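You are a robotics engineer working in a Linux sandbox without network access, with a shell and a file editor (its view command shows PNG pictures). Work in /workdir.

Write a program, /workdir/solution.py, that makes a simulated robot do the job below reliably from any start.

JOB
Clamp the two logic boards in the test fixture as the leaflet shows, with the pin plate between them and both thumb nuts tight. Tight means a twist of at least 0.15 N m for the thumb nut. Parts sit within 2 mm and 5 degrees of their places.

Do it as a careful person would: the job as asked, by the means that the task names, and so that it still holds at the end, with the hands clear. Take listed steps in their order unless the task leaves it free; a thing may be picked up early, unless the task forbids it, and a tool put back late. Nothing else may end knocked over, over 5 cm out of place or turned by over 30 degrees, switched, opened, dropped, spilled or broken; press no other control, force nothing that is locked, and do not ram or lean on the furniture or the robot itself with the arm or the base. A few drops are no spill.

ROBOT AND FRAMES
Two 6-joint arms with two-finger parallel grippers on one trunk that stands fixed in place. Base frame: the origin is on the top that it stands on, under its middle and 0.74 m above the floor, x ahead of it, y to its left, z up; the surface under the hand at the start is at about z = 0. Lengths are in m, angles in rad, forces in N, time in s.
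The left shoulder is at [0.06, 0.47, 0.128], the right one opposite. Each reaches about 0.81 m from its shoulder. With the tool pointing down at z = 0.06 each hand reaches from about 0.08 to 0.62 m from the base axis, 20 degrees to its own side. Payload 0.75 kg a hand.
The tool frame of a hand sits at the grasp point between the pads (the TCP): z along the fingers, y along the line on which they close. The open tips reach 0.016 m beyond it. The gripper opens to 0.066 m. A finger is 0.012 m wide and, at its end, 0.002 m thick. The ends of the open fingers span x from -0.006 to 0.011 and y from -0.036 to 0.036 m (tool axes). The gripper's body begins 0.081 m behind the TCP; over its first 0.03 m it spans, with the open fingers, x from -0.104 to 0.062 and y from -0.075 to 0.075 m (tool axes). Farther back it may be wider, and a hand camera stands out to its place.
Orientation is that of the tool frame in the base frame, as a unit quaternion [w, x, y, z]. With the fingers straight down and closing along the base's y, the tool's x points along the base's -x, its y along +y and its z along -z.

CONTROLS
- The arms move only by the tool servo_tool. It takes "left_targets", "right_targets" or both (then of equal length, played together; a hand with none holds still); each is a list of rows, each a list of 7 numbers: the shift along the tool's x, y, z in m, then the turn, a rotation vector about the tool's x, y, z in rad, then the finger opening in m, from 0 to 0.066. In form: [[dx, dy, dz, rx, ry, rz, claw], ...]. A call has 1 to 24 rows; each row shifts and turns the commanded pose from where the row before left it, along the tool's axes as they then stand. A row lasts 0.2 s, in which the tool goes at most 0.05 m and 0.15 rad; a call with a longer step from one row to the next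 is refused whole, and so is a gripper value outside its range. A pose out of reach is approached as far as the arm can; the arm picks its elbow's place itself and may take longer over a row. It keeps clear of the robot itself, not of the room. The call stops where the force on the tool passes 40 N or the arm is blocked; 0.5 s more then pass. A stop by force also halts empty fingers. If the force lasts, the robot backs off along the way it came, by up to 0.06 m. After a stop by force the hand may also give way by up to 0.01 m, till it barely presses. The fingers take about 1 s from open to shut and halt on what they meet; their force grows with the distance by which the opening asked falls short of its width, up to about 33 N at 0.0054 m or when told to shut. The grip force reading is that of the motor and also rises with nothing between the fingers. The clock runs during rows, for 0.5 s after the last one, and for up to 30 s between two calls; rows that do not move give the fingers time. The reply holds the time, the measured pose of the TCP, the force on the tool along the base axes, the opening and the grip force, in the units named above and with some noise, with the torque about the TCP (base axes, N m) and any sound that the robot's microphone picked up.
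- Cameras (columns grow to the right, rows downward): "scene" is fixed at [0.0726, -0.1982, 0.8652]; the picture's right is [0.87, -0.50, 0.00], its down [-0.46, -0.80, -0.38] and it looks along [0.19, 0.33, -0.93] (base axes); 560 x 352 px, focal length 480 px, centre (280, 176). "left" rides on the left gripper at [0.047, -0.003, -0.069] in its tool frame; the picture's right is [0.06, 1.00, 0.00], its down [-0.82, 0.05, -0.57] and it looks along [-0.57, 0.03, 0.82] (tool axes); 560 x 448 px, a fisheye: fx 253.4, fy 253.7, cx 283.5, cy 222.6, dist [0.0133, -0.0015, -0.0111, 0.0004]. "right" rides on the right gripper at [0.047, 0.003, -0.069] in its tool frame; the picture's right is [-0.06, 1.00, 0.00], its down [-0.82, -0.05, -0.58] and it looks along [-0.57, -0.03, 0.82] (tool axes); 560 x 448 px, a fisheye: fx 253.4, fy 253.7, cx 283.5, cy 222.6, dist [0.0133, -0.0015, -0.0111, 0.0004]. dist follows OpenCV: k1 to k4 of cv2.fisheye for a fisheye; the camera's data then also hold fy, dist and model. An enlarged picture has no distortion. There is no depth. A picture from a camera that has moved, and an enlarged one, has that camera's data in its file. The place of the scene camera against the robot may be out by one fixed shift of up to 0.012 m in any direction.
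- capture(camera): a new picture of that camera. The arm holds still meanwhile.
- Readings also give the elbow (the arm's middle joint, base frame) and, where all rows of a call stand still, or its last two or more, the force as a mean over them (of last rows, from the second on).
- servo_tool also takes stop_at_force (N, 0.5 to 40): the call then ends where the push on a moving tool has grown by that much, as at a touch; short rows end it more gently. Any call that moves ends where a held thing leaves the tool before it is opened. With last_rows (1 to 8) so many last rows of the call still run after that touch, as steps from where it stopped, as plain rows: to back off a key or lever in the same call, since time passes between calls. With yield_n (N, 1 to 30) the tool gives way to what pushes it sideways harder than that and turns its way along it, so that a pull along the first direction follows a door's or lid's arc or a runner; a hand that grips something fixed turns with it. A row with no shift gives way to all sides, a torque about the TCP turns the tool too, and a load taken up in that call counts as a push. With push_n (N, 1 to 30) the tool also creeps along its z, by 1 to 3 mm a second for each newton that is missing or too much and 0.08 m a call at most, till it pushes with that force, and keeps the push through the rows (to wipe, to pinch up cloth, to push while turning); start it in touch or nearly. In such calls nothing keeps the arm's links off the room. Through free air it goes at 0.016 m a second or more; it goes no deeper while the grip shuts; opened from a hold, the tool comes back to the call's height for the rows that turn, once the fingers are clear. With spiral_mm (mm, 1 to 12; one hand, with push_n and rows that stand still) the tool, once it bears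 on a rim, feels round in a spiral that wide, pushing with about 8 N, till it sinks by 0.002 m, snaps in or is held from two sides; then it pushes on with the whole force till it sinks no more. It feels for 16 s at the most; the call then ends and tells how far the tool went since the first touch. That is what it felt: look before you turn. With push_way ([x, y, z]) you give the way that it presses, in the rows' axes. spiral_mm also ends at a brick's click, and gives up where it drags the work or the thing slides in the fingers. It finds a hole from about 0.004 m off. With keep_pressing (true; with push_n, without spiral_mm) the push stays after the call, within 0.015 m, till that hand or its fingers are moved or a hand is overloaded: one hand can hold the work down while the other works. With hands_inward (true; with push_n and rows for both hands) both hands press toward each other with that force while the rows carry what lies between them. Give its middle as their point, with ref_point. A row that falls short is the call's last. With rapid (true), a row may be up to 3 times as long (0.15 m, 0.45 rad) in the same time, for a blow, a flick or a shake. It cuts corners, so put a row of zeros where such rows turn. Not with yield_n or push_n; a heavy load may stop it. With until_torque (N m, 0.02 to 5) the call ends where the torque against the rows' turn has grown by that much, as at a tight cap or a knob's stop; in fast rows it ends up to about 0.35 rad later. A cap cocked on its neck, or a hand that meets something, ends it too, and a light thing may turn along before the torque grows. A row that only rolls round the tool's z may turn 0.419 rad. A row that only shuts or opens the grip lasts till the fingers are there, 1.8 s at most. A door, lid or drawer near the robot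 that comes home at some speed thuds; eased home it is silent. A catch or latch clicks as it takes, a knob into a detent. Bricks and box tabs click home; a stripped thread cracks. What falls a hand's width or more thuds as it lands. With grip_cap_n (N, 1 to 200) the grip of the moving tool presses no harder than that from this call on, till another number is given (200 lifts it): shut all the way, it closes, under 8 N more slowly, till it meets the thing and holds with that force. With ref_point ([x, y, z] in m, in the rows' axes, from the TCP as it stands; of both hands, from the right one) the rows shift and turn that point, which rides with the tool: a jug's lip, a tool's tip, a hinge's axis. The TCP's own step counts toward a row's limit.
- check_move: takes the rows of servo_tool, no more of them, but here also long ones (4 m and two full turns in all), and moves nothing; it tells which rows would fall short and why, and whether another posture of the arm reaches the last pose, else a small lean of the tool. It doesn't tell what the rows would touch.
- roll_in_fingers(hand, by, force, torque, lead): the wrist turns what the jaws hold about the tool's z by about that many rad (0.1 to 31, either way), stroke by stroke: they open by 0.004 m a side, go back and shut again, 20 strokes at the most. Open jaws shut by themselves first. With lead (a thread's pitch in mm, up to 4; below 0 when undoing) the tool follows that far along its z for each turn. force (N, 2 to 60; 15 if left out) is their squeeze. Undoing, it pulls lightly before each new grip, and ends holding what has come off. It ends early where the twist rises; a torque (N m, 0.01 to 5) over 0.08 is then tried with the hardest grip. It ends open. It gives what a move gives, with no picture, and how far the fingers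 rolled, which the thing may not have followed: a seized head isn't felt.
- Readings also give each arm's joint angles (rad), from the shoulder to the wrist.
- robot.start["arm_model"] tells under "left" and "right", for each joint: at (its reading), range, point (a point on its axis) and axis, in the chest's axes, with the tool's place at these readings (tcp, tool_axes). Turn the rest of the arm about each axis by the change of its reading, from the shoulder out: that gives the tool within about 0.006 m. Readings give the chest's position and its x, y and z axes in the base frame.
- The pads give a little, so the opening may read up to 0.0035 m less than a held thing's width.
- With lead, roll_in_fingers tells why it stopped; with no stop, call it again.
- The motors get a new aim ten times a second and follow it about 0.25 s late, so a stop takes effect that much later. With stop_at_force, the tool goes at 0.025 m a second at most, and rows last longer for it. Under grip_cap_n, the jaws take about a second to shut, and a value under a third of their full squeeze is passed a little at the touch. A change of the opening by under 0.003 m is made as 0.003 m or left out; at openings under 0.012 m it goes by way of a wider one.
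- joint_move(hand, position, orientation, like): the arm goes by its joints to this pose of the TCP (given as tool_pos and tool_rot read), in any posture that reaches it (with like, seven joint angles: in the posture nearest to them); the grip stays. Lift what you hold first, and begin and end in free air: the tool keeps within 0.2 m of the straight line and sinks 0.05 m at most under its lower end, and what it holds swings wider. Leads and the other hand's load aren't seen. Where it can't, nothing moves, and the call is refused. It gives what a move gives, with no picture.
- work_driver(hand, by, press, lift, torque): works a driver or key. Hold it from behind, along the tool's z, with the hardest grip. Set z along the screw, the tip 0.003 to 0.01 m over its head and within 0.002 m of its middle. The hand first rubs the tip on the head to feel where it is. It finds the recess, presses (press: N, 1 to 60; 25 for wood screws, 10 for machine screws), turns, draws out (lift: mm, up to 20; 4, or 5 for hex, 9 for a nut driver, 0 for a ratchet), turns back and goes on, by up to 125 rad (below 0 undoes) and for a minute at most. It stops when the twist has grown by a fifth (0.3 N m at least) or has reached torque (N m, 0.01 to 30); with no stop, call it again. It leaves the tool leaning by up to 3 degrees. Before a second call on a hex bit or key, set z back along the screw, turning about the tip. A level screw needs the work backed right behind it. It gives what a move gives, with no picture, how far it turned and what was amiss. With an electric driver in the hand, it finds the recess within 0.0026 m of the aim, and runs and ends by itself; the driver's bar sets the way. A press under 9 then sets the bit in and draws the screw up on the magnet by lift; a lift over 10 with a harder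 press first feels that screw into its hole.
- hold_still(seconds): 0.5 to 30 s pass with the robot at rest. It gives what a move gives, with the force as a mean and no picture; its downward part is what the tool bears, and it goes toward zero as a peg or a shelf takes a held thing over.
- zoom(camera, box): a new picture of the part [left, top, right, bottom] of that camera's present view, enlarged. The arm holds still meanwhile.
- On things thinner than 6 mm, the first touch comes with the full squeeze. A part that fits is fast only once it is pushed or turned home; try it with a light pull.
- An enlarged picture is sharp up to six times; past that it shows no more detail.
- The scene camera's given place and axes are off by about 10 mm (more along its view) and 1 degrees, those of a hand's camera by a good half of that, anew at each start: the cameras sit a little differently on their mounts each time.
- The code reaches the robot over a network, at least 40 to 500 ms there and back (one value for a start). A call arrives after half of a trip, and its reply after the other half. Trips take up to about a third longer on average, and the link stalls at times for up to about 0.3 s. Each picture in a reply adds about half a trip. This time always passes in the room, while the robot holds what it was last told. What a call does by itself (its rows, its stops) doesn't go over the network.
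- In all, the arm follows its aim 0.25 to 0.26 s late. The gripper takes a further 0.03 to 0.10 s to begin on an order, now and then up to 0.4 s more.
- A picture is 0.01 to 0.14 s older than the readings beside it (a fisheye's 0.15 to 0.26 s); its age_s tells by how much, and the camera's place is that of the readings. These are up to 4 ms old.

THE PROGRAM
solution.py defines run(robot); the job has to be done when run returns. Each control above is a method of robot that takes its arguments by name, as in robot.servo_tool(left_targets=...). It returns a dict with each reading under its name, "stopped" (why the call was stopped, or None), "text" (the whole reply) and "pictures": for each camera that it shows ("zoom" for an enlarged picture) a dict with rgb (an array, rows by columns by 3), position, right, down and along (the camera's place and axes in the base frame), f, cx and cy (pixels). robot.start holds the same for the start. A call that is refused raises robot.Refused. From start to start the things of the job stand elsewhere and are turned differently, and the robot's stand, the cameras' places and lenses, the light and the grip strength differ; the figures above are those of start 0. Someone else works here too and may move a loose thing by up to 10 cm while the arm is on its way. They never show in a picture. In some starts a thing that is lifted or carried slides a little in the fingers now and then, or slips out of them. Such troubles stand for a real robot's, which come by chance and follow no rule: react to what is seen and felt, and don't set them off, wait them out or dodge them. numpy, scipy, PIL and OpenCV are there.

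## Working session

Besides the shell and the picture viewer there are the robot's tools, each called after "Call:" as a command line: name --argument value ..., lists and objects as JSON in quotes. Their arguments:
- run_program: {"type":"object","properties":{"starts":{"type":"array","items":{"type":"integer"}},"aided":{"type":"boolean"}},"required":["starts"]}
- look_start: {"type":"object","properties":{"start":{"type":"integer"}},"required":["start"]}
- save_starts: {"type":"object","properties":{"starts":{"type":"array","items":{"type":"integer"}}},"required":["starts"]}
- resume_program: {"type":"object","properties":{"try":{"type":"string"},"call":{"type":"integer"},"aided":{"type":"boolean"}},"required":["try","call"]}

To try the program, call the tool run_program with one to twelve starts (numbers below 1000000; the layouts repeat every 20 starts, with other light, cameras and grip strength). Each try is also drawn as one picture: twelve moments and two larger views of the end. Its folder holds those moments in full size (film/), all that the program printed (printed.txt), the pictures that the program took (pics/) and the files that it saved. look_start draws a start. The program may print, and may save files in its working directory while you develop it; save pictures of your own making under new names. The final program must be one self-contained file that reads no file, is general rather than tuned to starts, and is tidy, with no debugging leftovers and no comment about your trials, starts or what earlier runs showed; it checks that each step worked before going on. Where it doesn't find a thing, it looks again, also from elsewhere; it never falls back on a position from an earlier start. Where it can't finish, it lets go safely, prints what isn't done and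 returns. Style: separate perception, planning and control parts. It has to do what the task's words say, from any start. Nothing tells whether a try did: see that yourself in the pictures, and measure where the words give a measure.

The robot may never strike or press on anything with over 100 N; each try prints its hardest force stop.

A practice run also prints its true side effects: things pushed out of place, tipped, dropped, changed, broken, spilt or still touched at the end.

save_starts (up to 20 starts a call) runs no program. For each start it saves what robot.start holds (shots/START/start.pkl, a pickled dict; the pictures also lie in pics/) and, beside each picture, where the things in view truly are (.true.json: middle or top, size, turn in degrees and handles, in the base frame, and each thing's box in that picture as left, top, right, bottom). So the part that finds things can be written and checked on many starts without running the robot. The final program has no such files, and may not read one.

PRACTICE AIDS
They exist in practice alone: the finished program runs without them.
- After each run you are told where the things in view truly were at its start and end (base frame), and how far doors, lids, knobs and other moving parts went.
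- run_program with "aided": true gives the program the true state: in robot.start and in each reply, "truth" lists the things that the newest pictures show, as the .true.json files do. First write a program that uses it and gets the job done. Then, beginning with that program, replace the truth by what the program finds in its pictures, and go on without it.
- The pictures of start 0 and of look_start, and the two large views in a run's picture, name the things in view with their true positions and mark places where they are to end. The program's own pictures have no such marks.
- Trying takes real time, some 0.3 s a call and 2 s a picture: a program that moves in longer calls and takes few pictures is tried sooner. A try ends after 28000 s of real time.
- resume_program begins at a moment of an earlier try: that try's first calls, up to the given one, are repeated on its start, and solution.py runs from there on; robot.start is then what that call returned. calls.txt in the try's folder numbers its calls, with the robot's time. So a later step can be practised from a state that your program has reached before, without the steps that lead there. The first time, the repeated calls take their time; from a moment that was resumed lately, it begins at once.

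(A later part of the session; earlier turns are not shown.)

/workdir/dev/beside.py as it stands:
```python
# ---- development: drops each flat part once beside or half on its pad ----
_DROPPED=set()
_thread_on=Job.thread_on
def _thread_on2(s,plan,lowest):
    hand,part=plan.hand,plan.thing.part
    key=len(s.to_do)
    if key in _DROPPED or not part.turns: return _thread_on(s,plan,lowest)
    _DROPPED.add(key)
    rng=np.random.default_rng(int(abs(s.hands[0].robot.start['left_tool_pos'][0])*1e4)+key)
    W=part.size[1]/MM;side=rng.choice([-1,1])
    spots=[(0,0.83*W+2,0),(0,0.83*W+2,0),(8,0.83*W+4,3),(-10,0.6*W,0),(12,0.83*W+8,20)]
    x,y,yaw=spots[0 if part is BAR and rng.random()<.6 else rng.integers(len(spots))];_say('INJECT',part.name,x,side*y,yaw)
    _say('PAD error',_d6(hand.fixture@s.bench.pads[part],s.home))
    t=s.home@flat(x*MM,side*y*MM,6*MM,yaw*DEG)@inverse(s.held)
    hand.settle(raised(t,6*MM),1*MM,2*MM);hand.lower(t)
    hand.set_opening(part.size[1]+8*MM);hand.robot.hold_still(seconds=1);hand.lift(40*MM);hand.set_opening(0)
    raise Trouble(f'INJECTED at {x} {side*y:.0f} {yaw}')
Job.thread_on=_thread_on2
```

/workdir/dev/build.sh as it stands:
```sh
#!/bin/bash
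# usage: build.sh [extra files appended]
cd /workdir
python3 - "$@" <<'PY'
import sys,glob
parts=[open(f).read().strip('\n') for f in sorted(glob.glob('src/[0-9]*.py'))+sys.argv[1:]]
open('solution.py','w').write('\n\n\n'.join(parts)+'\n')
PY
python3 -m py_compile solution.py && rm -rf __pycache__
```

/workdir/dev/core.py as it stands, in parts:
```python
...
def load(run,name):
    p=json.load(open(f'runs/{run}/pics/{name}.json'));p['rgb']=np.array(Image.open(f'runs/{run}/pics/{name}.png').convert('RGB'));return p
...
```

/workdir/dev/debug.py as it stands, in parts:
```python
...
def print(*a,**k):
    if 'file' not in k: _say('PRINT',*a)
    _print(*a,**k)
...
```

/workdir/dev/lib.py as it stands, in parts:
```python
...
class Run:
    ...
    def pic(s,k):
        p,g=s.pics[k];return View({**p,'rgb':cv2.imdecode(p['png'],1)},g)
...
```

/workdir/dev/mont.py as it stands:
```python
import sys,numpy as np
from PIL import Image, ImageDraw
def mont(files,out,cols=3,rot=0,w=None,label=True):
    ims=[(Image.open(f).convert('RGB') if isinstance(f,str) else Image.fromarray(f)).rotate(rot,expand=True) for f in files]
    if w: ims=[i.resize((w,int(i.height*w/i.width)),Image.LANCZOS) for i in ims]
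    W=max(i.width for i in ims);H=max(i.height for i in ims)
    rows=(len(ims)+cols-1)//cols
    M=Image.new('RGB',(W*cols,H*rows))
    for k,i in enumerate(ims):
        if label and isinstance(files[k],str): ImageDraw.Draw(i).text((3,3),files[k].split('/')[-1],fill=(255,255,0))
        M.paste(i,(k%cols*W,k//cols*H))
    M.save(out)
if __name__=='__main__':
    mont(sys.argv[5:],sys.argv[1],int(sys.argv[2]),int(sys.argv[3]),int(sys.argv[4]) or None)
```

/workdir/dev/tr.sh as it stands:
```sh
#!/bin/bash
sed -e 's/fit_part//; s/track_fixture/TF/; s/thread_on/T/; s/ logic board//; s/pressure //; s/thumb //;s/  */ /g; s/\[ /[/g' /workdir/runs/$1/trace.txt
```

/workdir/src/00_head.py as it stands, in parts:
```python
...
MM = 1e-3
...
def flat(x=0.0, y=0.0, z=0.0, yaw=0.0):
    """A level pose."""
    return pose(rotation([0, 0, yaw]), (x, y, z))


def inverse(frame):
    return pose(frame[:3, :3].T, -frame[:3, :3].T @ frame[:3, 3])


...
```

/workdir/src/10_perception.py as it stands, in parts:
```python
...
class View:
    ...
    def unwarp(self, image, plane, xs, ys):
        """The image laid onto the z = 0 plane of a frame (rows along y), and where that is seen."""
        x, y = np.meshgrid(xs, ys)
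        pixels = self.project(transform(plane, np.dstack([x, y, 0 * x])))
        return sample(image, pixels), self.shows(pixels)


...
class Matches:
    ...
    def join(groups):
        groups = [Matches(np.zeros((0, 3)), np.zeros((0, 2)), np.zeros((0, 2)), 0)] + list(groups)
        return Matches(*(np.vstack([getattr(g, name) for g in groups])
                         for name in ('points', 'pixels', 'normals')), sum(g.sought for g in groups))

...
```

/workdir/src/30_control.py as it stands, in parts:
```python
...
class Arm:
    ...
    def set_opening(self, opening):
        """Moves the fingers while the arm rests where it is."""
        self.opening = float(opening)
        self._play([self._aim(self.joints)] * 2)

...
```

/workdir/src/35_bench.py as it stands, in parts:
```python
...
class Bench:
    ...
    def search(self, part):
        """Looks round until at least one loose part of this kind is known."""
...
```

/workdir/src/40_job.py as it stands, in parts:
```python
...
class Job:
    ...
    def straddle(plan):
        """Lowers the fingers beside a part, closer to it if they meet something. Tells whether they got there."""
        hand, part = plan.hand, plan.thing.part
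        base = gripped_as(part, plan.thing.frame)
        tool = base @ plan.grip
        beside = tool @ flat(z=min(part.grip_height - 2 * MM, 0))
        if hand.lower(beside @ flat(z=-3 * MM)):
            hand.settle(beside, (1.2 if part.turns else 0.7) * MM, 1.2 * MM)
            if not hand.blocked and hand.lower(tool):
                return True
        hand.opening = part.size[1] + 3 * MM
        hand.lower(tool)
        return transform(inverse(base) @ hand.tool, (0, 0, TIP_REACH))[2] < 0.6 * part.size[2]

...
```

```bash
cd /workdir; dev/tr.sh 039_start14 | grep -B14 -A8 'sits badly' | cut -c1-170; dev/tr.sh 039_start6 | grep -B12 -A2 'did not close' | cut -c1-170
```

```text
 -- pin plate in fixture [121.8 -86.2 -0.5] tilt [-0.6 -0.4] | in hand [6.3 1.1 39.4]
[194] r take/straddle/lower step [0.2 -2.7 -4.2] miss [0.4 -0. 0.2] F [0.3 1. 0.5] p -0.5 w 50.2
[195] r take/straddle/lower step [-0.6 0.5 -4. ] miss [0.5 -0.4 1.4] F [0.9 1.2 2. ] p 1.0 w 50.2
[196] r take/straddle/lower step [-0.7 0.8 -5.2] miss [0.1 0.3 0.8] F [0.5 1.4 1.9] p 0.9 w 50.2
[197] r take/straddle/lower step [-0.3 0.2 -4.6] miss [0.7 0.2 0.9] F [0.3 1.2 1.4] p 0.4 w 50.2
[198] r take/straddle/lower step [-0.9 0.2 -4.7] miss [0.6 -0. 0.2] F [-0.2 0.4 0.3] p -0.7 w 50.2
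[199] r take/straddle/settle step [-0.8 0.4 -3.2] miss [0.6 -0.9 0. ] F [0.9 -0.3 0.3] p -0.7 w 50.2
[200] r take/straddle/lower step [-0.7 1.2 -2.7] miss [0.9 1.3 1.7] F [0.4 -1.4 4.5] p 3.5 w 49.8
[201] r take/straddle/lower step [-1. -1. -4.5] miss [1. 1.2 4.3] F [-1.3 -2.9 11.9] p 10.9 w 49.8
[202] r take/straddle/lower step [-1. -1.2 -4.3] miss [3.6 1.8 4.2] F [2.4 -0.1 7.1] p 6.1 w 40.9
[203] r opening (0,) -> 37.0 g 33.1 F [0.2 1.4 0.1]
[204] r take/lift step [0. 0. 15.] miss [-0.8 0.9 -0.5] F [-0.1 -0.4 -0.8] p -1.8 w 37.0
 #58 pic53@205 take/follow: pin plate [0.8 -0. -14.6 0.3 0.9 1.9] n=148 share=0.79
 -- pin plate in fixture [120. -82.6 -0.5] tilt [0.4 -0.2] | in hand [7.4 0.3 30. ]
PRINT pin plate: it sits badly in the fingers
[206] TEXT ['stopped in row 1 (right hand): the held thing left the tool; the commanded pose is now the measured one']
[206] r let_go/put_down/travel/rise step [0. 0. 64.8] miss [0.5 0.3 -63.8] F [0.2 -0.2 -2.1] p -3.1 w 0.0
PRINT pin plate: the right arm stopped in row 1 (right hand): the held thing left the tool; the commanded pose is now the measured one
[207] r run/run/let_go/rise step [0. 0. 63.8] miss [0.5 1.1 6.7] F [0.3 0.4 -2.1] p -3.1 w 0.0
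[210] r approach/search/vantages/travel step [37.1 -8.7 179.5] miss [0.7 -1. -0.1] F [-1.7 -3.8 -3. ] p -4.0 w 66.0
 #59 pic55@212 approach/search/identify/find_part: pin plate [-0.1 0.3 -6.2 0.5 -0.5 -0.1] n=188 share=1.00
 #60 pic55@212 approach/search/identify/find_part: pin plate [-0. -0. -0.1 -0. 0.3 -0. ] n=114 share=0.61
[214] r approach/travel step [-37.9 4.1 -186.5] miss [0.2 0.4 -2.2] F [0.1 -1. 0.1] p 0.0 w 66.0
 #27 pic25@78 approach/identify/find_part: green [0. 0. 0.1 0.4 -0.1 0. ] n=160 share=0.71
[79] l take/reach/settle step [8.8 -1. -55.2] miss [0.5 -0.7 1. ] F [-2.3 2.8 -0.3] p 0.0 w 41.7
 #28 pic26@80 take/follow: green [-2.2 0.2 -0.1 0.6 1.2 0.3] n=222 share=0.98
 -- green in fixture [-105.5 -2.8 3.3] tilt [3.7 12.6] | in hand [9.7 -0.1 36.8]
[81] l take/straddle/lower step [-0.9 5.5 -3.8] miss [1.3 -0.4 0.2] F [1.1 -2.4 -0.9] p -0.6 w 41.7
[82] l take/straddle/lower step [-2. 0.1 -3.4] miss [-0.1 0.2 -1.7] F [0.3 0.4 -0.4] p -0.1 w 41.7
[83] l take/straddle/lower step [-0.7 -0.5 -1.5] miss [0. -0.6 0.1] F [1.4 -2.3 -0.6] p -0.3 w 41.7
[84] l take/straddle/lower step [-0.8 0.4 -3.4] miss [-0.2 -0.1 0.2] F [0.2 -1.1 0.7] p 1.0 w 41.7
[85] l take/straddle/lower step [-0.6 -0.2 -3.4] miss [-0.6 0.3 -1.8] F [-0.8 0.5 1. ] p 1.3 w 41.7
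[86] l take/straddle/lower step [-0.6 -0.7 -3.5] miss [1.1 -0.1 1.9] F [-1. 2.7 8. ] p 8.3 w 41.4
[87] l take/straddle/lower step [-1.3 0. -2.6] miss [3.6 -0.2 1.6] F [1.7 1.6 7.6] p 7.9 w 33.3
[88] l opening (0,) -> 0.0 g 24.5 F [1.5 0. 1.7]
PRINT green: the fingers did not close on it
[89] l run/run/let_go/rise step [0. 0. 76.1] miss [0.2 -1.6 -0.1] F [0.7 0.5 -2.2] p -1.9 w 0.0
[90] l approach/search/vantages/travel step [46.4 23.5 191. ] miss [0.1 0.4 -1.1] F [-2.1 2.4 -3. ] p -2.7 w 66.0
```

```bash
cd /workdir; python3 - <<'E'
f='src/40_job.py';s=open(f).read();a="        hand.opening = part.size[1] + 3 * MM\n";assert s.count(a)==1
open(f,'w').write(s.replace(a,"        hand.set_opening(part.size[1] + 3 * MM)\n"))
E
cat > dev/mixed.py <<'E'
# ---- development: odd starts (by a reading) get the drops beside the pads, the others those round the fixture ----
E
dev/build.sh dev/debug.py dev/beside.py
```

```text
(no output)
```

Call:
run_program --starts '[2,22,4,11,15]'

```text
start 2: the program ran to its end; ended at 1156 s after 815 calls; force stops 0; side effects: none; picture: runs/040_start2/film.png
truly, at the start (base frame, m): green logic board middle [0.135, 0.125, 0.016], turned -104.0 degrees; pin plate middle [0.122, -0.17, 0.017], turned -69.0 degrees; blue logic board middle [0.222, -0.175, 0.016], turned -12.0 degrees; pressure bar middle [0.22, 0.145, 0.018], turned -81.0 degrees; thumb nut middle [0.256, -0.006, 0.014], turned 159.0 degrees; thumb nut middle [0.25, -0.06, 0.014], turned 90.0 degrees; test fixture leaflet middle [0.44, -0.031, 0.133], turned -92.0 degrees; grey job board middle [0.18, -0.025, 0.007], turned -90.0 degrees; test fixture middle [0.155, -0.025, 0.035], turned -90.0 degrees; pencil middle [0.503, -0.419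, 0.089], turned -29.0 degrees; marker pen middle [0.533, -0.418, 0.072], turned 17.0 degrees; pen middle [0.506, -0.45, 0.075], turned 29.0 degrees; pen middle [0.555, -0.421, 0.075], turned -152.0 degrees; pen pot middle [0.531, -0.435, 0.049], turned -90.0 degrees; pencil middle [0.558, -0.45, 0.089], turned 150.0 degrees; pen middle [0.529, -0.463, 0.075], turned 91.0 degrees
truly, at the end (base frame, m): pin plate middle [0.156, -0.027, 0.041], turned -91.0 degrees; blue logic board middle [0.156, -0.027, 0.045], turned -91.0 degrees; pressure bar middle [0.156, -0.027, 0.051], turned -91.0 degrees; thumb nut middle [0.157, 0.025, 0.063], turned -115.0 degrees; thumb nut middle [0.154, -0.079, 0.063], turned 154.0 degrees; pencil middle [0.503, -0.419, 0.089], turned -29.0 degrees; pen middle [0.506, -0.45, 0.075], turned 29.0 degrees; marker pen middle [0.533, -0.418, 0.072], turned 17.0 degrees; pen middle [0.529, -0.463, 0.075], turned 91.0 degrees; pen middle [0.555, -0.421, 0.075], turned -152.0 degrees; pencil middle [0.558, -0.45, 0.089], turned 150.0 degrees; tissue box middle [0.5, 0.505, 0.085], turned -82.0 degrees; pen pot middle [0.531, -0.435, 0.049], turned -90.0 degrees; test fixture leaflet middle [0.44, -0.031, 0.133], turned -92.0 degrees; duct tape middle [0.5, -0.56, 0.024], turned -90.0 degrees; test fixture middle [0.156, -0.027, 0.035], turned -91.0 degrees
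green logic board: INJECTED at 0 -27 0
green logic board: there was no room for the fingers
green logic board: there was no room for the fingers
pin plate: INJECTED at 8 36 3
pin plate: there was no room for the fingers
blue logic board: INJECTED at -10 -18 0
pressure bar: INJECTED at 8 31 3
pressure bar: there was no room for the fingers
Done: the boards are clamped and both thumb nuts are tight.

start 22: the program ran to its end; ended at 1028 s after 735 calls; force stops 0; side effects: none; picture: runs/040_start22/film.png
truly, at the start (base frame, m): green logic board middle [0.135, 0.125, 0.016], turned -104.0 degrees; pin plate middle [0.122, -0.17, 0.017], turned -69.0 degrees; blue logic board middle [0.222, -0.175, 0.016], turned -12.0 degrees; pressure bar middle [0.22, 0.145, 0.018], turned -81.0 degrees; thumb nut middle [0.256, -0.006, 0.014], turned 159.0 degrees; thumb nut middle [0.25, -0.06, 0.014], turned 90.0 degrees; test fixture leaflet middle [0.44, -0.031, 0.133], turned -92.0 degrees; grey job board middle [0.18, -0.025, 0.007], turned -90.0 degrees; test fixture middle [0.155, -0.025, 0.035], turned -90.0 degrees; marker pen middle [0.533, -0.418, 0.072], turned 17.0 degrees; pen middle [0.555, -0.421, 0.075], turned -152.0 degrees; pen pot middle [0.531, -0.435, 0.049], turned -90.0 degrees; pencil middle [0.558, -0.45, 0.089], turned 150.0 degrees; duct tape middle [0.5, -0.56, 0.024], turned -90.0 degrees; tissue box middle [0.5, 0.505, 0.085], turned -82.0 degrees
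truly, at the end (base frame, m): pin plate middle [0.155, -0.025, 0.041], turned -90.0 degrees; blue logic board middle [0.155, -0.026, 0.045], turned -90.0 degrees; pressure bar middle [0.156, -0.025, 0.051], turned -90.0 degrees; thumb nut middle [0.155, 0.027, 0.063], turned -112.0 degrees; thumb nut middle [0.155, -0.077, 0.063], turned -141.0 degrees; marker pen middle [0.533, -0.418, 0.072], turned 17.0 degrees; pen middle [0.555, -0.421, 0.075], turned -152.0 degrees; tissue box middle [0.5, 0.505, 0.085], turned -82.0 degrees; pen pot middle [0.531, -0.435, 0.049], turned -90.0 degrees; test fixture leaflet middle [0.44, -0.031, 0.133], turned -92.0 degrees; duct tape middle [0.5, -0.56, 0.024], turned -90.0 degrees; grey job board middle [0.18, -0.025, 0.007], turned -90.0 degrees; test fixture middle [0.155, -0.025, 0.035], turned -90.0 degrees
green logic board: INJECTED at 8 -29 3
green logic board: there was no room for the fingers
pin plate: INJECTED at 8 -36 3
pin plate: there was no room for the fingers
blue logic board: INJECTED at 12 33 20
pressure bar: the left arm stopped in row 5 (left hand): the held thing left the tool; the commanded pose is now the measured one
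Done: the boards are clamped and both thumb nuts are tight.

start 4: the program ran to its end; ended at 1176 s after 873 calls; force stops 0; side effects: none; picture: runs/040_start4/film.png
truly, at the start (base frame, m): green logic board middle [0.235, 0.175, 0.016], turned -104.0 degrees; pin plate middle [0.222, -0.12, 0.017], turned -69.0 degrees; blue logic board middle [0.322, -0.125, 0.016], turned -12.0 degrees; pressure bar middle [0.32, 0.195, 0.018], turned -81.0 degrees; thumb nut middle [0.35, 0.06, 0.014], turned 90.0 degrees; thumb nut middle [0.331, -0.037, 0.014], turned -103.0 degrees; test fixture middle [0.255, 0.025, 0.035], turned -90.0 degrees; grey job board middle [0.28, 0.025, 0.007], turned -90.0 degrees; test fixture leaflet middle [0.541, 0.081, 0.133], turned -83.0 degrees; pen middle [0.606, -0.4, 0.075], turned 29.0 degrees; marker pen middle [0.633, -0.368, 0.072], turned 17.0 degrees; tissue box middle [0.6, 0.555, 0.085], turned -82.0 degrees; pen pot middle [0.631, -0.384, 0.049], turned -90.0 degrees
truly, at the end (base frame, m): pin plate middle [0.255, 0.025, 0.041], turned -90.0 degrees; blue logic board middle [0.255, 0.024, 0.045], turned -90.0 degrees; pressure bar middle [0.254, 0.025, 0.051], turned 90.0 degrees; thumb nut middle [0.254, 0.077, 0.063], turned -127.0 degrees; thumb nut middle [0.254, -0.027, 0.063], turned -60.0 degrees; pencil middle [0.603, -0.369, 0.089], turned -29.0 degrees; pen middle [0.606, -0.4, 0.075], turned 29.0 degrees; marker pen middle [0.633, -0.368, 0.072], turned 17.0 degrees; pen middle [0.63, -0.412, 0.075], turned 91.0 degrees; pen middle [0.655, -0.371, 0.075], turned -152.0 degrees; test fixture leaflet middle [0.541, 0.081, 0.133], turned -83.0 degrees; pencil middle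 [0.658, -0.4, 0.089], turned 150.0 degrees; pen pot middle [0.631, -0.384, 0.049], turned -90.0 degrees; duct tape middle [0.6, -0.51, 0.024], turned -90.0 degrees; test fixture middle [0.254, 0.025, 0.035], turned -90.0 degrees; tissue box middle [0.6, 0.555, 0.085], turned -82.0 degrees
green logic board: INJECTED at 12 33 20
green logic board: lost sight of the fixture
pin plate: INJECTED at 0 34 0
pin plate: there was no room for the fingers
blue logic board: INJECTED at 0 27 0
blue logic board: there was no room for the fingers
pressure bar: INJECTED at -10 19 0
pressure bar: the left arm stopped in row 6 (left hand): the held thing left the tool; the commanded pose is now the measured one
Done: the boards are clamped and both thumb nuts are tight.

start 11: the program ran to its end; ended at 1321 s after 833 calls; force stops 0; side effects: none; picture: runs/040_start11/film.png
truly, at the start (base frame, m): green logic board middle [0.185, 0.175, 0.016], turned -104.0 degrees; pin plate middle [0.172, -0.12, 0.017], turned -69.0 degrees; blue logic board middle [0.272, -0.125, 0.016], turned -12.0 degrees; pressure bar middle [0.27, 0.195, 0.018], turned -81.0 degrees; thumb nut middle [0.29, 0.078, 0.014], turned -30.0 degrees; thumb nut middle [0.277, 0.0, 0.014], turned 91.0 degrees; test fixture leaflet middle [0.49, -0.047, 0.133], turned -87.0 degrees; test fixture middle [0.205, 0.025, 0.035], turned -90.0 degrees; grey job board middle [0.23, 0.025, 0.007], turned -90.0 degrees; pencil middle [0.553, -0.369, 0.089], turned -29.0 degrees; marker pen middle [0.583, -0.368, 0.072], turned 17.0 degrees; pen middle [0.605, -0.371, 0.075], turned -152.0 degrees; tissue box middle [0.55, 0.555, 0.085], turned -82.0 degrees; pen pot middle [0.581,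 -0.384, 0.049], turned -90.0 degrees; pen middle [0.58, -0.412, 0.075], turned 91.0 degrees; pencil middle [0.608, -0.4, 0.089], turned 150.0 degrees
truly, at the end (base frame, m): pin plate middle [0.205, 0.027, 0.041], turned -90.0 degrees; blue logic board middle [0.205, 0.026, 0.045], turned -90.0 degrees; pressure bar middle [0.204, 0.027, 0.051], turned 90.0 degrees; thumb nut middle [0.205, 0.078, 0.063], turned 168.0 degrees; thumb nut middle [0.204, -0.026, 0.063], turned -175.0 degrees; pencil middle [0.553, -0.369, 0.089], turned -29.0 degrees; pen middle [0.556, -0.4, 0.075], turned 29.0 degrees; marker pen middle [0.583, -0.368, 0.072], turned 17.0 degrees; pen middle [0.58, -0.412, 0.075], turned 91.0 degrees; pencil middle [0.608, -0.4, 0.089], turned 150.0 degrees; pen pot middle [0.581, -0.384, 0.049], turned -90.0 degrees; duct tape middle [0.55, -0.51, 0.024], turned -90.0 degrees; test fixture leaflet middle [0.49, -0.047, 0.133], turned -87.0 degrees; tissue box middle [0.55, 0.555, 0.085], turned -82.0 degrees; test fixture middle [0.204, 0.026, 0.035], turned -90.0 degrees; grey job board middle [0.23, 0.026, 0.007], turned -90.0 degrees
green logic board: INJECTED at 0 27 0
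green logic board: there was no room for the fingers
pin plate: INJECTED at 0 -34 0
pin plate: there was no room for the fingers
pin plate: the left arm stopped in row 9 (left hand): the held thing left the tool; the commanded pose is now the measured one
blue logic board: INJECTED at 0 -27 0
blue logic board: there was no room for the fingers
pressure bar: INJECTED at 0 29 0
pressure bar: there was no room for the fingers
Done: the boards are clamped and both thumb nuts are tight.

start 15: the program ran to its end; ended at 957 s after 744 calls; force stops 0; side effects: none; picture: runs/040_start15/film.png
truly, at the start (base frame, m): green logic board middle [0.185, 0.225, 0.016], turned -104.0 degrees; pin plate middle [0.172, -0.07, 0.017], turned -69.0 degrees; blue logic board middle [0.272, -0.075, 0.016], turned -12.0 degrees; pressure bar middle [0.27, 0.245, 0.018], turned -81.0 degrees; thumb nut middle [0.3, 0.11, 0.014], turned 90.0 degrees; thumb nut middle [0.286, 0.017, 0.014], turned -123.0 degrees; test fixture middle [0.205, 0.075, 0.035], turned -90.0 degrees; grey job board middle [0.23, 0.075, 0.007], turned -90.0 degrees; test fixture leaflet middle [0.492, 0.048, 0.133], turned -96.0 degrees; pencil middle [0.553, -0.319, 0.089], turned -29.0 degrees
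truly, at the end (base frame, m): pin plate middle [0.205, 0.075, 0.041], turned -90.0 degrees; blue logic board middle [0.205, 0.075, 0.045], turned -90.0 degrees; pressure bar middle [0.204, 0.076, 0.051], turned -90.0 degrees; thumb nut middle [0.205, 0.128, 0.063], turned -55.0 degrees; thumb nut middle [0.204, 0.024, 0.063], turned -77.0 degrees; pencil middle [0.553, -0.319, 0.089], turned -29.0 degrees; pen middle [0.556, -0.35, 0.075], turned 29.0 degrees; pen middle [0.579, -0.363, 0.075], turned 91.0 degrees; marker pen middle [0.583, -0.318, 0.072], turned 17.0 degrees; pencil middle [0.608, -0.35, 0.089], turned 150.0 degrees; pen middle [0.605, -0.321, 0.075], turned -152.0 degrees; pen pot middle [0.581, -0.335, 0.049], turned -90.0 degrees; duct tape middle [0.55, -0.46, 0.024], turned -90.0 degrees; test fixture leaflet middle [0.492, 0.048, 0.133], turned -96.0 degrees; test fixture middle [0.205, 0.076, 0.035], turned -90.0 degrees; grey job board middle [0.231, 0.075, 0.007], turned -90.0 degrees
green logic board: INJECTED at -10 -18 0
pin plate: INJECTED at -10 -23 0
blue logic board: INJECTED at -10 -18 0
pressure bar: the left arm stopped in row 1 (left hand): the held thing left the tool; the commanded pose is now the measured one
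pressure bar: the fingers did not close on it
pressure bar: there was no room for the fingers
Done: the boards are clamped and both thumb nuts are tight.
```

```bash
cd /workdir; dev/build.sh dev/debug.py dev/place.py
```

```text
(no output)
```

Call:
run_program --starts '[1,3,7,10,13]'

```text
start 1: the program ran to its end; ended at 636 s after 539 calls; force stops 0; side effects: none; picture: runs/041_start1/film.png
truly, at the start (base frame, m): green logic board middle [0.185, 0.125, 0.016], turned -104.0 degrees; pin plate middle [0.172, -0.17, 0.017], turned -69.0 degrees; blue logic board middle [0.272, -0.175, 0.016], turned -12.0 degrees; pressure bar middle [0.27, 0.145, 0.018], turned -81.0 degrees; thumb nut middle [0.287, 0.01, 0.014], turned 124.0 degrees; thumb nut middle [0.3, -0.06, 0.014], turned 90.0 degrees; test fixture leaflet middle [0.477, -0.108, 0.133], turned -92.0 degrees; test fixture middle [0.205, -0.025, 0.035], turned -90.0 degrees; grey job board middle [0.23, -0.025, 0.007], turned -90.0 degrees; pencil middle [0.553, -0.419, 0.089], turned -29.0 degrees; pen middle [0.556, -0.45, 0.075], turned 29.0 degrees; marker pen middle [0.583, -0.418, 0.072], turned 17.0 degrees; pen middle [0.605, -0.421, 0.075], turned -152.0 degrees
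truly, at the end (base frame, m): green logic board middle [0.205, -0.025, 0.036], turned -90.0 degrees; pin plate middle [0.158, -0.049, 0.023], turned -90.0 degrees; blue logic board middle [0.272, -0.175, 0.016], turned -12.0 degrees; pressure bar middle [0.27, 0.145, 0.018], turned -81.0 degrees; thumb nut middle [0.287, 0.01, 0.014], turned 124.0 degrees; thumb nut middle [0.3, -0.06, 0.014], turned 90.0 degrees; pencil middle [0.553, -0.419, 0.089], turned -29.0 degrees; pen middle [0.556, -0.45, 0.075], turned 29.0 degrees; test fixture leaflet middle [0.477, -0.108, 0.133], turned -92.0 degrees; marker pen middle [0.583, -0.418, 0.072], turned 17.0 degrees; pen middle [0.58, -0.462, 0.075], turned 91.0 degrees; tissue box middle [0.55, 0.505, 0.085], turned -82.0 degrees; pen middle [0.605, -0.421, 0.075], turned -152.0 degrees; pencil middle [0.608, -0.45, 0.089], turned 150.0 degrees; pen pot middle [0.581, -0.434, 0.049], turned -90.0 degrees; duct tape middle [0.55, -0.56, 0.024], turned -90.0 degrees
green logic board: INJECTED at -45 24 0
pin plate: INJECTED at 20 -42 5
pin plate: the pin plate is nowhere to be seen
pin plate: the pin plate is nowhere to be seen
pin plate: the pin plate is nowhere to be seen
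pin plate: the pin plate is nowhere to be seen
pin plate: the pin plate is nowhere to be seen
pin plate: the pin plate is nowhere to be seen
pin plate: the pin plate is nowhere to be seen
pin plate: the pin plate is nowhere to be seen
pin plate: the pin plate is nowhere to be seen
pin plate: the pin plate is nowhere to be seen
pin plate: the pin plate is nowhere to be seen
Gave up: the pin plate would not go on. Not done: pin plate, blue logic board, pressure bar, thumb nut, thumb nut

start 3: the program ran to its end; ended at 687 s after 534 calls; force stops 0; side effects: none; picture: runs/041_start3/film.png
truly, at the start (base frame, m): green logic board middle [0.185, 0.125, 0.016], turned -104.0 degrees; pin plate middle [0.172, -0.17, 0.017], turned -69.0 degrees; blue logic board middle [0.272, -0.175, 0.016], turned -12.0 degrees; pressure bar middle [0.27, 0.145, 0.018], turned -81.0 degrees; thumb nut middle [0.31, -0.006, 0.014], turned 53.0 degrees; thumb nut middle [0.3, -0.06, 0.014], turned 90.0 degrees; test fixture leaflet middle [0.494, 0.008, 0.133], turned -84.0 degrees; test fixture middle [0.205, -0.025, 0.035], turned -90.0 degrees; grey job board middle [0.23, -0.025, 0.007], turned -90.0 degrees; pencil middle [0.553, -0.419, 0.089], turned -29.0 degrees; pen middle [0.556, -0.45, 0.075], turned 29.0 degrees; marker pen middle [0.583, -0.418, 0.072], turned 17.0 degrees; pen pot middle [0.581, -0.434, 0.049], turned -90.0 degrees; pen middle [0.58, -0.462, 0.075], turned 91.0 degrees
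truly, at the end (base frame, m): green logic board middle [0.205, -0.025, 0.036], turned -90.0 degrees; pin plate middle [0.161, -0.043, 0.025], turned -90.0 degrees; blue logic board middle [0.272, -0.175, 0.016], turned -12.0 degrees; pressure bar middle [0.27, 0.145, 0.018], turned -81.0 degrees; thumb nut middle [0.31, -0.006, 0.014], turned 53.0 degrees; thumb nut middle [0.3, -0.06, 0.014], turned 90.0 degrees; pencil middle [0.553, -0.419, 0.089], turned -29.0 degrees; pen middle [0.556, -0.45, 0.075], turned 29.0 degrees; marker pen middle [0.583, -0.418, 0.072], turned 17.0 degrees; pen middle [0.58, -0.462, 0.075], turned 91.0 degrees; pen middle [0.605, -0.421, 0.075], turned -152.0 degrees; tissue box middle [0.55, 0.505, 0.085], turned -82.0 degrees; pencil middle [0.608, -0.45, 0.089], turned 150.0 degrees; pen pot middle [0.581, -0.434, 0.049], turned -90.0 degrees; duct tape middle [0.55, -0.56, 0.024], turned -90.0 degrees; test fixture leaflet middle [0.494, 0.008, 0.133], turned -84.0 degrees
green logic board: INJECTED at -80 -25 70
green logic board: there was no room for the fingers
pin plate: INJECTED at 20 -42 5
pin plate: the pin plate is nowhere to be seen
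pin plate: there was no room for the fingers
pin plate: there was no room for the fingers
pin plate: the pin plate is nowhere to be seen
pin plate: the pin plate is nowhere to be seen
pin plate: the pin plate is nowhere to be seen
pin plate: the pin plate is nowhere to be seen
pin plate: the pin plate is nowhere to be seen
pin plate: the pin plate is nowhere to be seen
pin plate: the pin plate is nowhere to be seen
pin plate: the pin plate is nowhere to be seen
Gave up: the pin plate would not go on. Not done: pin plate, blue logic board, pressure bar, thumb nut, thumb nut

start 7: the program ran to its end; ended at 884 s after 596 calls; force stops 0; side effects: none; picture: runs/041_start7/film.png
truly, at the start (base frame, m): green logic board middle [0.185, 0.125, 0.016], turned -104.0 degrees; pin plate middle [0.172, -0.17, 0.017], turned -69.0 degrees; blue logic board middle [0.272, -0.175, 0.016], turned -12.0 degrees; pressure bar middle [0.27, 0.145, 0.018], turned -81.0 degrees; thumb nut middle [0.302, -0.009, 0.014], turned -120.0 degrees; thumb nut middle [0.315, -0.07, 0.014], turned 28.0 degrees; test fixture leaflet middle [0.476, 0.039, 0.133], turned -93.0 degrees; test fixture middle [0.205, -0.025, 0.035], turned -90.0 degrees; grey job board middle [0.23, -0.025, 0.007], turned -90.0 degrees; pencil middle [0.553, -0.419, 0.089], turned -29.0 degrees; marker pen middle [0.583, -0.418, 0.072], turned 17.0 degrees; pen middle [0.556, -0.45, 0.075], turned 29.0 degrees; pen middle [0.605, -0.421, 0.075], turned -152.0 degrees
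truly, at the end (base frame, m): green logic board middle [0.205, -0.025, 0.036], turned -90.0 degrees; pin plate middle [0.16, -0.042, 0.023], turned -90.0 degrees; blue logic board middle [0.272, -0.175, 0.016], turned -12.0 degrees; pressure bar middle [0.27, 0.145, 0.018], turned -81.0 degrees; thumb nut middle [0.302, -0.009, 0.014], turned -120.0 degrees; thumb nut middle [0.315, -0.07, 0.014], turned 28.0 degrees; pencil middle [0.553, -0.419, 0.089], turned -29.0 degrees; pen middle [0.556, -0.45, 0.075], turned 29.0 degrees; marker pen middle [0.583, -0.418, 0.072], turned 17.0 degrees; pen middle [0.58, -0.462, 0.075], turned 91.0 degrees; pen middle [0.605, -0.421, 0.075], turned -152.0 degrees; tissue box middle [0.55, 0.505, 0.085], turned -82.0 degrees; pencil middle [0.608, -0.45, 0.089], turned 150.0 degrees; pen pot middle [0.581, -0.434, 0.049], turned -90.0 degrees; test fixture leaflet middle [0.476, 0.039, 0.133], turned -93.0 degrees; duct tape middle [0.55, -0.56, 0.024], turned -90.0 degrees
green logic board: INJECTED at -83 0 90
green logic board: something is in the way
green logic board: there was no room for the fingers
pin plate: INJECTED at 20 -42 5
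pin plate: there was no room for the fingers
pin plate: there was no room for the fingers
pin plate: there was no room for the fingers
pin plate: there was no room for the fingers
pin plate: there was no room for the fingers
pin plate: the pin plate is nowhere to be seen
pin plate: there was no room for the fingers
pin plate: the pin plate is nowhere to be seen
pin plate: the pin plate is nowhere to be seen
pin plate: the pin plate is nowhere to be seen
pin plate: the pin plate is nowhere to be seen
Gave up: the pin plate would not go on. Not done: pin plate, blue logic board, pressure bar, thumb nut, thumb nut

start 10: the program ran to its end; ended at 543 s after 349 calls; force stops 0; side effects: none; picture: runs/041_start10/film.png
truly, at the start (base frame, m): green logic board middle [0.135, 0.125, 0.016], turned -104.0 degrees; pin plate middle [0.122, -0.17, 0.017], turned -69.0 degrees; blue logic board middle [0.222, -0.175, 0.016], turned -12.0 degrees; pressure bar middle [0.22, 0.145, 0.018], turned -81.0 degrees; thumb nut middle [0.25, 0.01, 0.014], turned 90.0 degrees; thumb nut middle [0.246, -0.078, 0.014], turned -125.0 degrees; test fixture leaflet middle [0.438, -0.018, 0.133], turned -86.0 degrees; grey job board middle [0.18, -0.025, 0.007], turned -90.0 degrees; test fixture middle [0.155, -0.025, 0.035], turned -90.0 degrees; pencil middle [0.503, -0.419, 0.089], turned -29.0 degrees; marker pen middle [0.533, -0.418, 0.072], turned 17.0 degrees; pen middle [0.555, -0.421, 0.075], turned -152.0 degrees; pen pot middle [0.531, -0.434, 0.049], turned -90.0 degrees; pen middle [0.53, -0.462, 0.075], turned 91.0 degrees; pencil middle [0.558, -0.45, 0.089], turned 150.0 degrees
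truly, at the end (base frame, m): green logic board middle [0.199, 0.021, 0.021], turned -90.0 degrees; pin plate middle [0.122, -0.17, 0.017], turned -69.0 degrees; blue logic board middle [0.222, -0.175, 0.016], turned -12.0 degrees; pressure bar middle [0.22, 0.145, 0.018], turned -81.0 degrees; thumb nut middle [0.25, 0.01, 0.014], turned 90.0 degrees; thumb nut middle [0.246, -0.078, 0.014], turned -125.0 degrees; pencil middle [0.503, -0.419, 0.089], turned -29.0 degrees; pen middle [0.506, -0.45, 0.075], turned 29.0 degrees; marker pen middle [0.533, -0.418, 0.072], turned 17.0 degrees; pen middle [0.53, -0.462, 0.075], turned 91.0 degrees; pen middle [0.555, -0.421, 0.075], turned -152.0 degrees; pencil middle [0.558, -0.45, 0.089], turned 150.0 degrees; tissue box middle [0.5, 0.505, 0.085], turned -82.0 degrees; pen pot middle [0.531, -0.434, 0.049], turned -90.0 degrees; duct tape middle [0.5, -0.56, 0.024], turned -90.0 degrees; test fixture leaflet middle [0.438, -0.018, 0.133], turned -86.0 degrees
green logic board: INJECTED at -45 24 0
green logic board: there was no room for the fingers
green logic board: the green logic board is nowhere to be seen
green logic board: the green logic board is nowhere to be seen
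green logic board: the green logic board is nowhere to be seen
green logic board: the green logic board is nowhere to be seen
green logic board: the green logic board is nowhere to be seen
green logic board: the green logic board is nowhere to be seen
green logic board: the green logic board is nowhere to be seen
green logic board: the green logic board is nowhere to be seen
green logic board: the green logic board is nowhere to be seen
green logic board: the green logic board is nowhere to be seen
Gave up: the green logic board would not go on. Not done: green logic board, pin plate, blue logic board, pressure bar, thumb nut, thumb nut

start 13: the program ran to its end; ended at 490 s after 329 calls; force stops 0; side effects: none; picture: runs/041_start13/film.png
truly, at the start (base frame, m): green logic board middle [0.185, 0.175, 0.016], turned -104.0 degrees; pin plate middle [0.172, -0.12, 0.017], turned -69.0 degrees; blue logic board middle [0.272, -0.125, 0.016], turned -12.0 degrees; pressure bar middle [0.27, 0.195, 0.018], turned -81.0 degrees; thumb nut middle [0.3, 0.06, 0.014], turned 90.0 degrees; thumb nut middle [0.316, 0.001, 0.014], turned -115.0 degrees; test fixture leaflet middle [0.486, 0.057, 0.133], turned -94.0 degrees; test fixture middle [0.205, 0.025, 0.035], turned -90.0 degrees; grey job board middle [0.23, 0.025, 0.007], turned -90.0 degrees
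truly, at the end (base frame, m): green logic board middle [0.161, 0.07, 0.021], turned -90.0 degrees; pin plate middle [0.172, -0.12, 0.017], turned -69.0 degrees; blue logic board middle [0.272, -0.125, 0.016], turned -12.0 degrees; pressure bar middle [0.27, 0.195, 0.018], turned -81.0 degrees; thumb nut middle [0.3, 0.06, 0.014], turned 90.0 degrees; thumb nut middle [0.316, 0.001, 0.014], turned -115.0 degrees; pencil middle [0.553, -0.369, 0.089], turned -29.0 degrees; pen middle [0.556, -0.4, 0.075], turned 29.0 degrees; marker pen middle [0.583, -0.368, 0.072], turned 17.0 degrees; pen middle [0.579, -0.413, 0.075], turned 91.0 degrees; pen middle [0.605, -0.371, 0.075], turned -152.0 degrees; pencil middle [0.608, -0.4, 0.089], turned 150.0 degrees; pen pot middle [0.581, -0.385, 0.049], turned -90.0 degrees; test fixture leaflet middle [0.486, 0.057, 0.133], turned -94.0 degrees; duct tape middle [0.55, -0.51, 0.024], turned -90.0 degrees; tissue box middle [0.55, 0.555, 0.085], turned -82.0 degrees
green logic board: INJECTED at -45 -50 0
green logic board: there was no room for the fingers
green logic board: there was no room for the fingers
green logic board: the green logic board is nowhere to be seen
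green logic board: the green logic board is nowhere to be seen
green logic board: the green logic board is nowhere to be seen
green logic board: the green logic board is nowhere to be seen
green logic board: the green logic board is nowhere to be seen
green logic board: the green logic board is nowhere to be seen
green logic board: the green logic board is nowhere to be seen
green logic board: the green logic board is nowhere to be seen
green logic board: the green logic board is nowhere to be seen
Gave up: the green logic board would not go on. Not done: green logic board, pin plate, blue logic board, pressure bar, thumb nut, thumb nut
```

```bash
cd /workdir; python3 - <<'E'
import glob,re
n=0;runs=0
for f in sorted(glob.glob('runs/0[1-4]*/trace.txt')):
    L=open(f).read().split('\n');runs+=1
    for i,l in enumerate(L):
        if l.startswith('PRINT') and ('left the tool' in l or 'slipped out' in l) and not any('sits badly' in x for x in L[max(0,i-5):i]):
            nxt=next((x for x in L[i+1:i+60] if x.startswith('  -- ')),'none')
            prev=next((x for x in L[i-1::-1] if ' step ' in x),'')
            m=re.search(r'in fixture (\[.*?\]) tilt (\[.*?\])',nxt)
            print(f.split('/')[1],l[6:16],prev.split()[2][-16:],re.sub(' +',' ',' '.join(m.groups())) if m else nxt);n+=1
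print(n,runs)
E
python3 -c "
import cv2,numpy as np,glob
ims=[]
for r in ('041_start1','041_start3','041_start7','041_start10','041_start13'):
    f=sorted(glob.glob(f'runs/{r}/film/*scene*') or glob.glob(f'runs/{r}/film/*'))[-1];im=cv2.imread(f);print(f,im.shape)
"
```

```text
023_start11 pressure b d_on/travel/rise [-173.1 62.9 8.3] [0.5 0.1]
023_start11 pressure b d_on/travel/rise none
023_start7 thumb nut: d_on/travel/rise [ 44.1 110.6 -1.7] [-0.8 -0.2]
026_start1 thumb nut: d_on/travel/rise [ 1.1 82. -10.6] [-16.8 -0.9]
027_start2 pressure b thread_on/travel [-155.5 72.4 6.9] [-0.8 -0.6]
027_start80 green logi thread_on/travel [-127.5 -23.8 8.6] [-0.2 0.9]
028_start114 pressure b d_on/travel/rise [-171.6 56.4 7.6] [-0.4 0.3]
028_start114 pressure b d_on/travel/rise [-172.7 59.3 7.4] [-0.4 0.2]
028_start115 thumb nut: d_on/travel/rise [58.2 75.9 -1.6] [ 1. -2.1]
029_start1 thumb nut: d_on/travel/rise [-35.2 80.1 -2.2] [-0.4 -0.1]
032_start213 pressure b d_on/travel/rise [-173.1 58.2 8.2] [0.4 0.9]
033_start305 green logi thread_on/travel [-0.6 1.6 39.2] [-17. -0.]
033_start305 blue logic run/thread_on [-167.9 68.2 10.4] [-0.3 -0.7]
033_start340 blue logic thread_on/travel [11.7 67.1 1.1] [ 0.2 -0.4]
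033_start340 pressure b d_on/travel/rise [-172.9 52.9 9. ] [0.1 1.2]
033_start362 pin plate: d_on/travel/rise [147.1 -34.3 7.8] [ 0.1 -0.4]
035_start2003 pressure b d_on/travel/rise [-175.1 54.6 8.2] [ 0.4 -0. ]
040_start11 pin plate: thread_on/travel [ 51.8 -35.7 20.2] [0.1 0.9]
040_start15 pressure b settle [-160.7 53.4 2.4] [ 1.4 -14.8]
040_start22 pressure b settle [-162.8 47.9 1.1] [ 2.6 -14.8]
040_start4 pressure b thread_on/travel [-180.1 52.7 7.6] [0.7 0.4]
21 114
runs/041_start1/film/11_636s.png (400, 640, 3)
runs/041_start3/film/11_687s.png (400, 640, 3)
runs/041_start7/film/11_884s.png (400, 640, 3)
runs/041_start10/film/11_543s.png (400, 640, 3)
runs/041_start13/film/11_490s.png (400, 640, 3)
```

```bash
cd /workdir; for r in 041_start1 041_start3 041_start7 041_start10 041_start13; do echo == $r; dev/tr.sh $r | tac | sed '/^INJECT/q' | tac | grep 'WAY\|^ -- \|identify.*\(plate\|green\)' | awk '!/identify/ || ++n<=4' | cut -c1-150 | head -12; done; python3 - <<'E'
exec(open('/workdir/dev/lib.py').read())
ims=[]
for name in ('041_start1','041_start3','041_start10','041_start13'):
    r=Run(name);full=[k for k,(p,g) in enumerate(r.pics) if p is not None and p.get('model')=='fisheye']
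    j=json.load(open(sorted(glob.glob(f'/workdir/runs/{name}/pics/000_scene.json'))[0]))
    for k in (full[-10],full[-9],full[-7],full[-2]):
        v=r.pic(k);c={'041_start1':(.205,-.025),'041_start3':(.205,-.025),'041_start10':(.155,-.025),'041_start13':(.205,.025)}[name]
        im,_=v.unwarp(v.rgb,inverse(v.given)@flat(*c,.025),np.arange(-.1,.1,.0007),np.arange(-.12,.12,.0007));ims.append(np.clip(im,0,255).astype(np.uint8).transpose(1,0,2)[::-1,::-1].copy())
mont(ims,'/workdir/pics/a.png',4)
E
```

```text
== 041_start1
 #46 pic46@146 approach/search/identify/find_part: pin plate [-10.3 -5.8 -5.4 25.6 2.5 0.3] n=11 share=0.06
 #47 pic46@146 approach/search/identify/find_part: pin plate [8.6 4.7 2.5 -0.1 30.3 -1.1] n=33 share=0.18
 #48 pic47@147 approach/search/identify/find_part: pin plate [7.1 14.9 57.1 4. -0.8 0.4] n=69 share=0.37
 #49 pic47@147 approach/search/identify/find_part: pin plate [0.2 -1.2 4.9 -8. 0.5 0.1] n=71 share=0.38
== 041_start3
 #51 pic54@191 approach/search/identify/find_part: pin plate [4. -4.3 21.8 -12.7 21.9 -0.7] n=63 share=0.34
 #52 pic54@191 approach/search/identify/find_part: pin plate [-5. -0.5 -2.1 -3.7 -3.5 0.2] n=74 share=0.39
 #53 pic56@194 approach/search/identify/find_part: pin plate [18.8 17.7 50.9 -5.2 0.5 -0.8] n=68 share=0.36
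 #54 pic56@194 approach/search/identify/find_part: pin plate [-2.1 -0.1 -0.3 -4.1 -0.5 -0. ] n=70 share=0.37
 -- pin plate in fixture [28.7 -45.5 11.4] tilt [-1.4 -43. ] | in hand [8.3 -0.3 66. ]
WAY len 25 open 0 cost 12.2 [-0.1 -6.6 7.5] near []
 -- pin plate in fixture [26.1 -46.1 16.1] tilt [-0.1 -43.6] | in hand [2.2 1.9 58.8]
WAY len 25 open 0 cost 19.1 [-10. -0.4 0.4] near []
== 041_start7
 #53 pic50@172 approach/search/identify/find_part: pin plate [2.7 2.7 8.5 45.8 -0.3 0.5] n=188 share=1.00
 #54 pic50@172 approach/search/identify/find_part: pin plate [-3.9 0.1 -0.1 0. -0. -0.1] n=122 share=0.65
 #55 pic51@174 approach/identify/find_part: pin plate [3.5 -0.1 -0.8 46.8 0.8 1.2] n=188 share=1.00
 #56 pic51@174 approach/identify/find_part: pin plate [-4.1 -0.3 0.3 -0.3 -0.1 -0.1] n=122 share=0.65
 -- pin plate in fixture [18.4 -42.6 17.1] tilt [0.4 -42.4] | in hand [0.7 -5. 61.7]
WAY len 25 open 0 cost 13.1 [-0.2 -6.7 7.4] near []
 -- pin plate in fixture [26. -42.9 17.3] tilt [-1. -42.7] | in hand [1.9 5.5 58.4]
WAY len 25 open 0 cost 20.4 [-10. 0.2 0.3] near []
 -- pin plate in fixture [16.3 -49.7 14.8] tilt [-1.2 -33.8] | in hand [1.3 3.5 63.3]
WAY len 25 open 0 cost 11.8 [0.1 -8.1 5.9] near []
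 -- pin plate in fixture [8.8 -47.4 13.7] tilt [0.5 -35.9] | in hand [7.1 -5. 64.8]
WAY len 25 open 0 cost 19.6 [10. -0.1 0.2] near []
== 041_start10
 #21 pic21@52 approach/search/identify/find_part: green [-2.3 1. 10.8 0.3 -1. -0.3] n=224 share=0.99
 #22 pic21@52 approach/search/identify/find_part: green [-0. 0. -0.1 0. 0. -0. ] n=182 share=0.81
 #23 pic22@54 approach/identify/find_part: green [-0.2 -0.1 2.2 0.3 -0.1 0.1] n=224 share=1.00
 #24 pic22@54 approach/identify/find_part: green [-0. -0. 0. 0.1 -0.1 -0. ] n=181 share=0.80
 -- green in fixture [-45.6 29.4 19.1] tilt [-0.2 0.2] | in hand [24.6 -0.3 59.8]
WAY len 25 open 0 cost 17.7 [0.3 10. 0. ] near []
== 041_start13
 #21 pic21@55 approach/search/identify/find_part: green [0.5 -0.6 7.4 -38.2 -1.2 -1. ] n=109 share=0.48
 #22 pic21@55 approach/search/identify/find_part: green [0.1 -3.7 -0.8 9.3 -0.7 1.1] n=223 share=0.99
 #23 pic22@57 approach/identify/find_part: green [-2.2 -2.4 -0.1 47.8 0. 0.1] n=226 share=1.00
 #24 pic22@57 approach/identify/find_part: green [-0. 0.1 -0.1 0.1 0.1 -0. ] n=185 share=0.82
 -- green in fixture [-39.8 -48. 13. ] tilt [-1.1 -42.6] | in hand [1. 2.5 64.6]
WAY len 25 open 0 cost 10.8 [0.5 -6.7 7.4] near []
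 -- green in fixture [-43.1 -44.1 7.6] tilt [-1.9 -42.5] | in hand [7.4 -1.5 68.5]
WAY len 25 open 0 cost 19.0 [10. -0.6 0. ] near []
```

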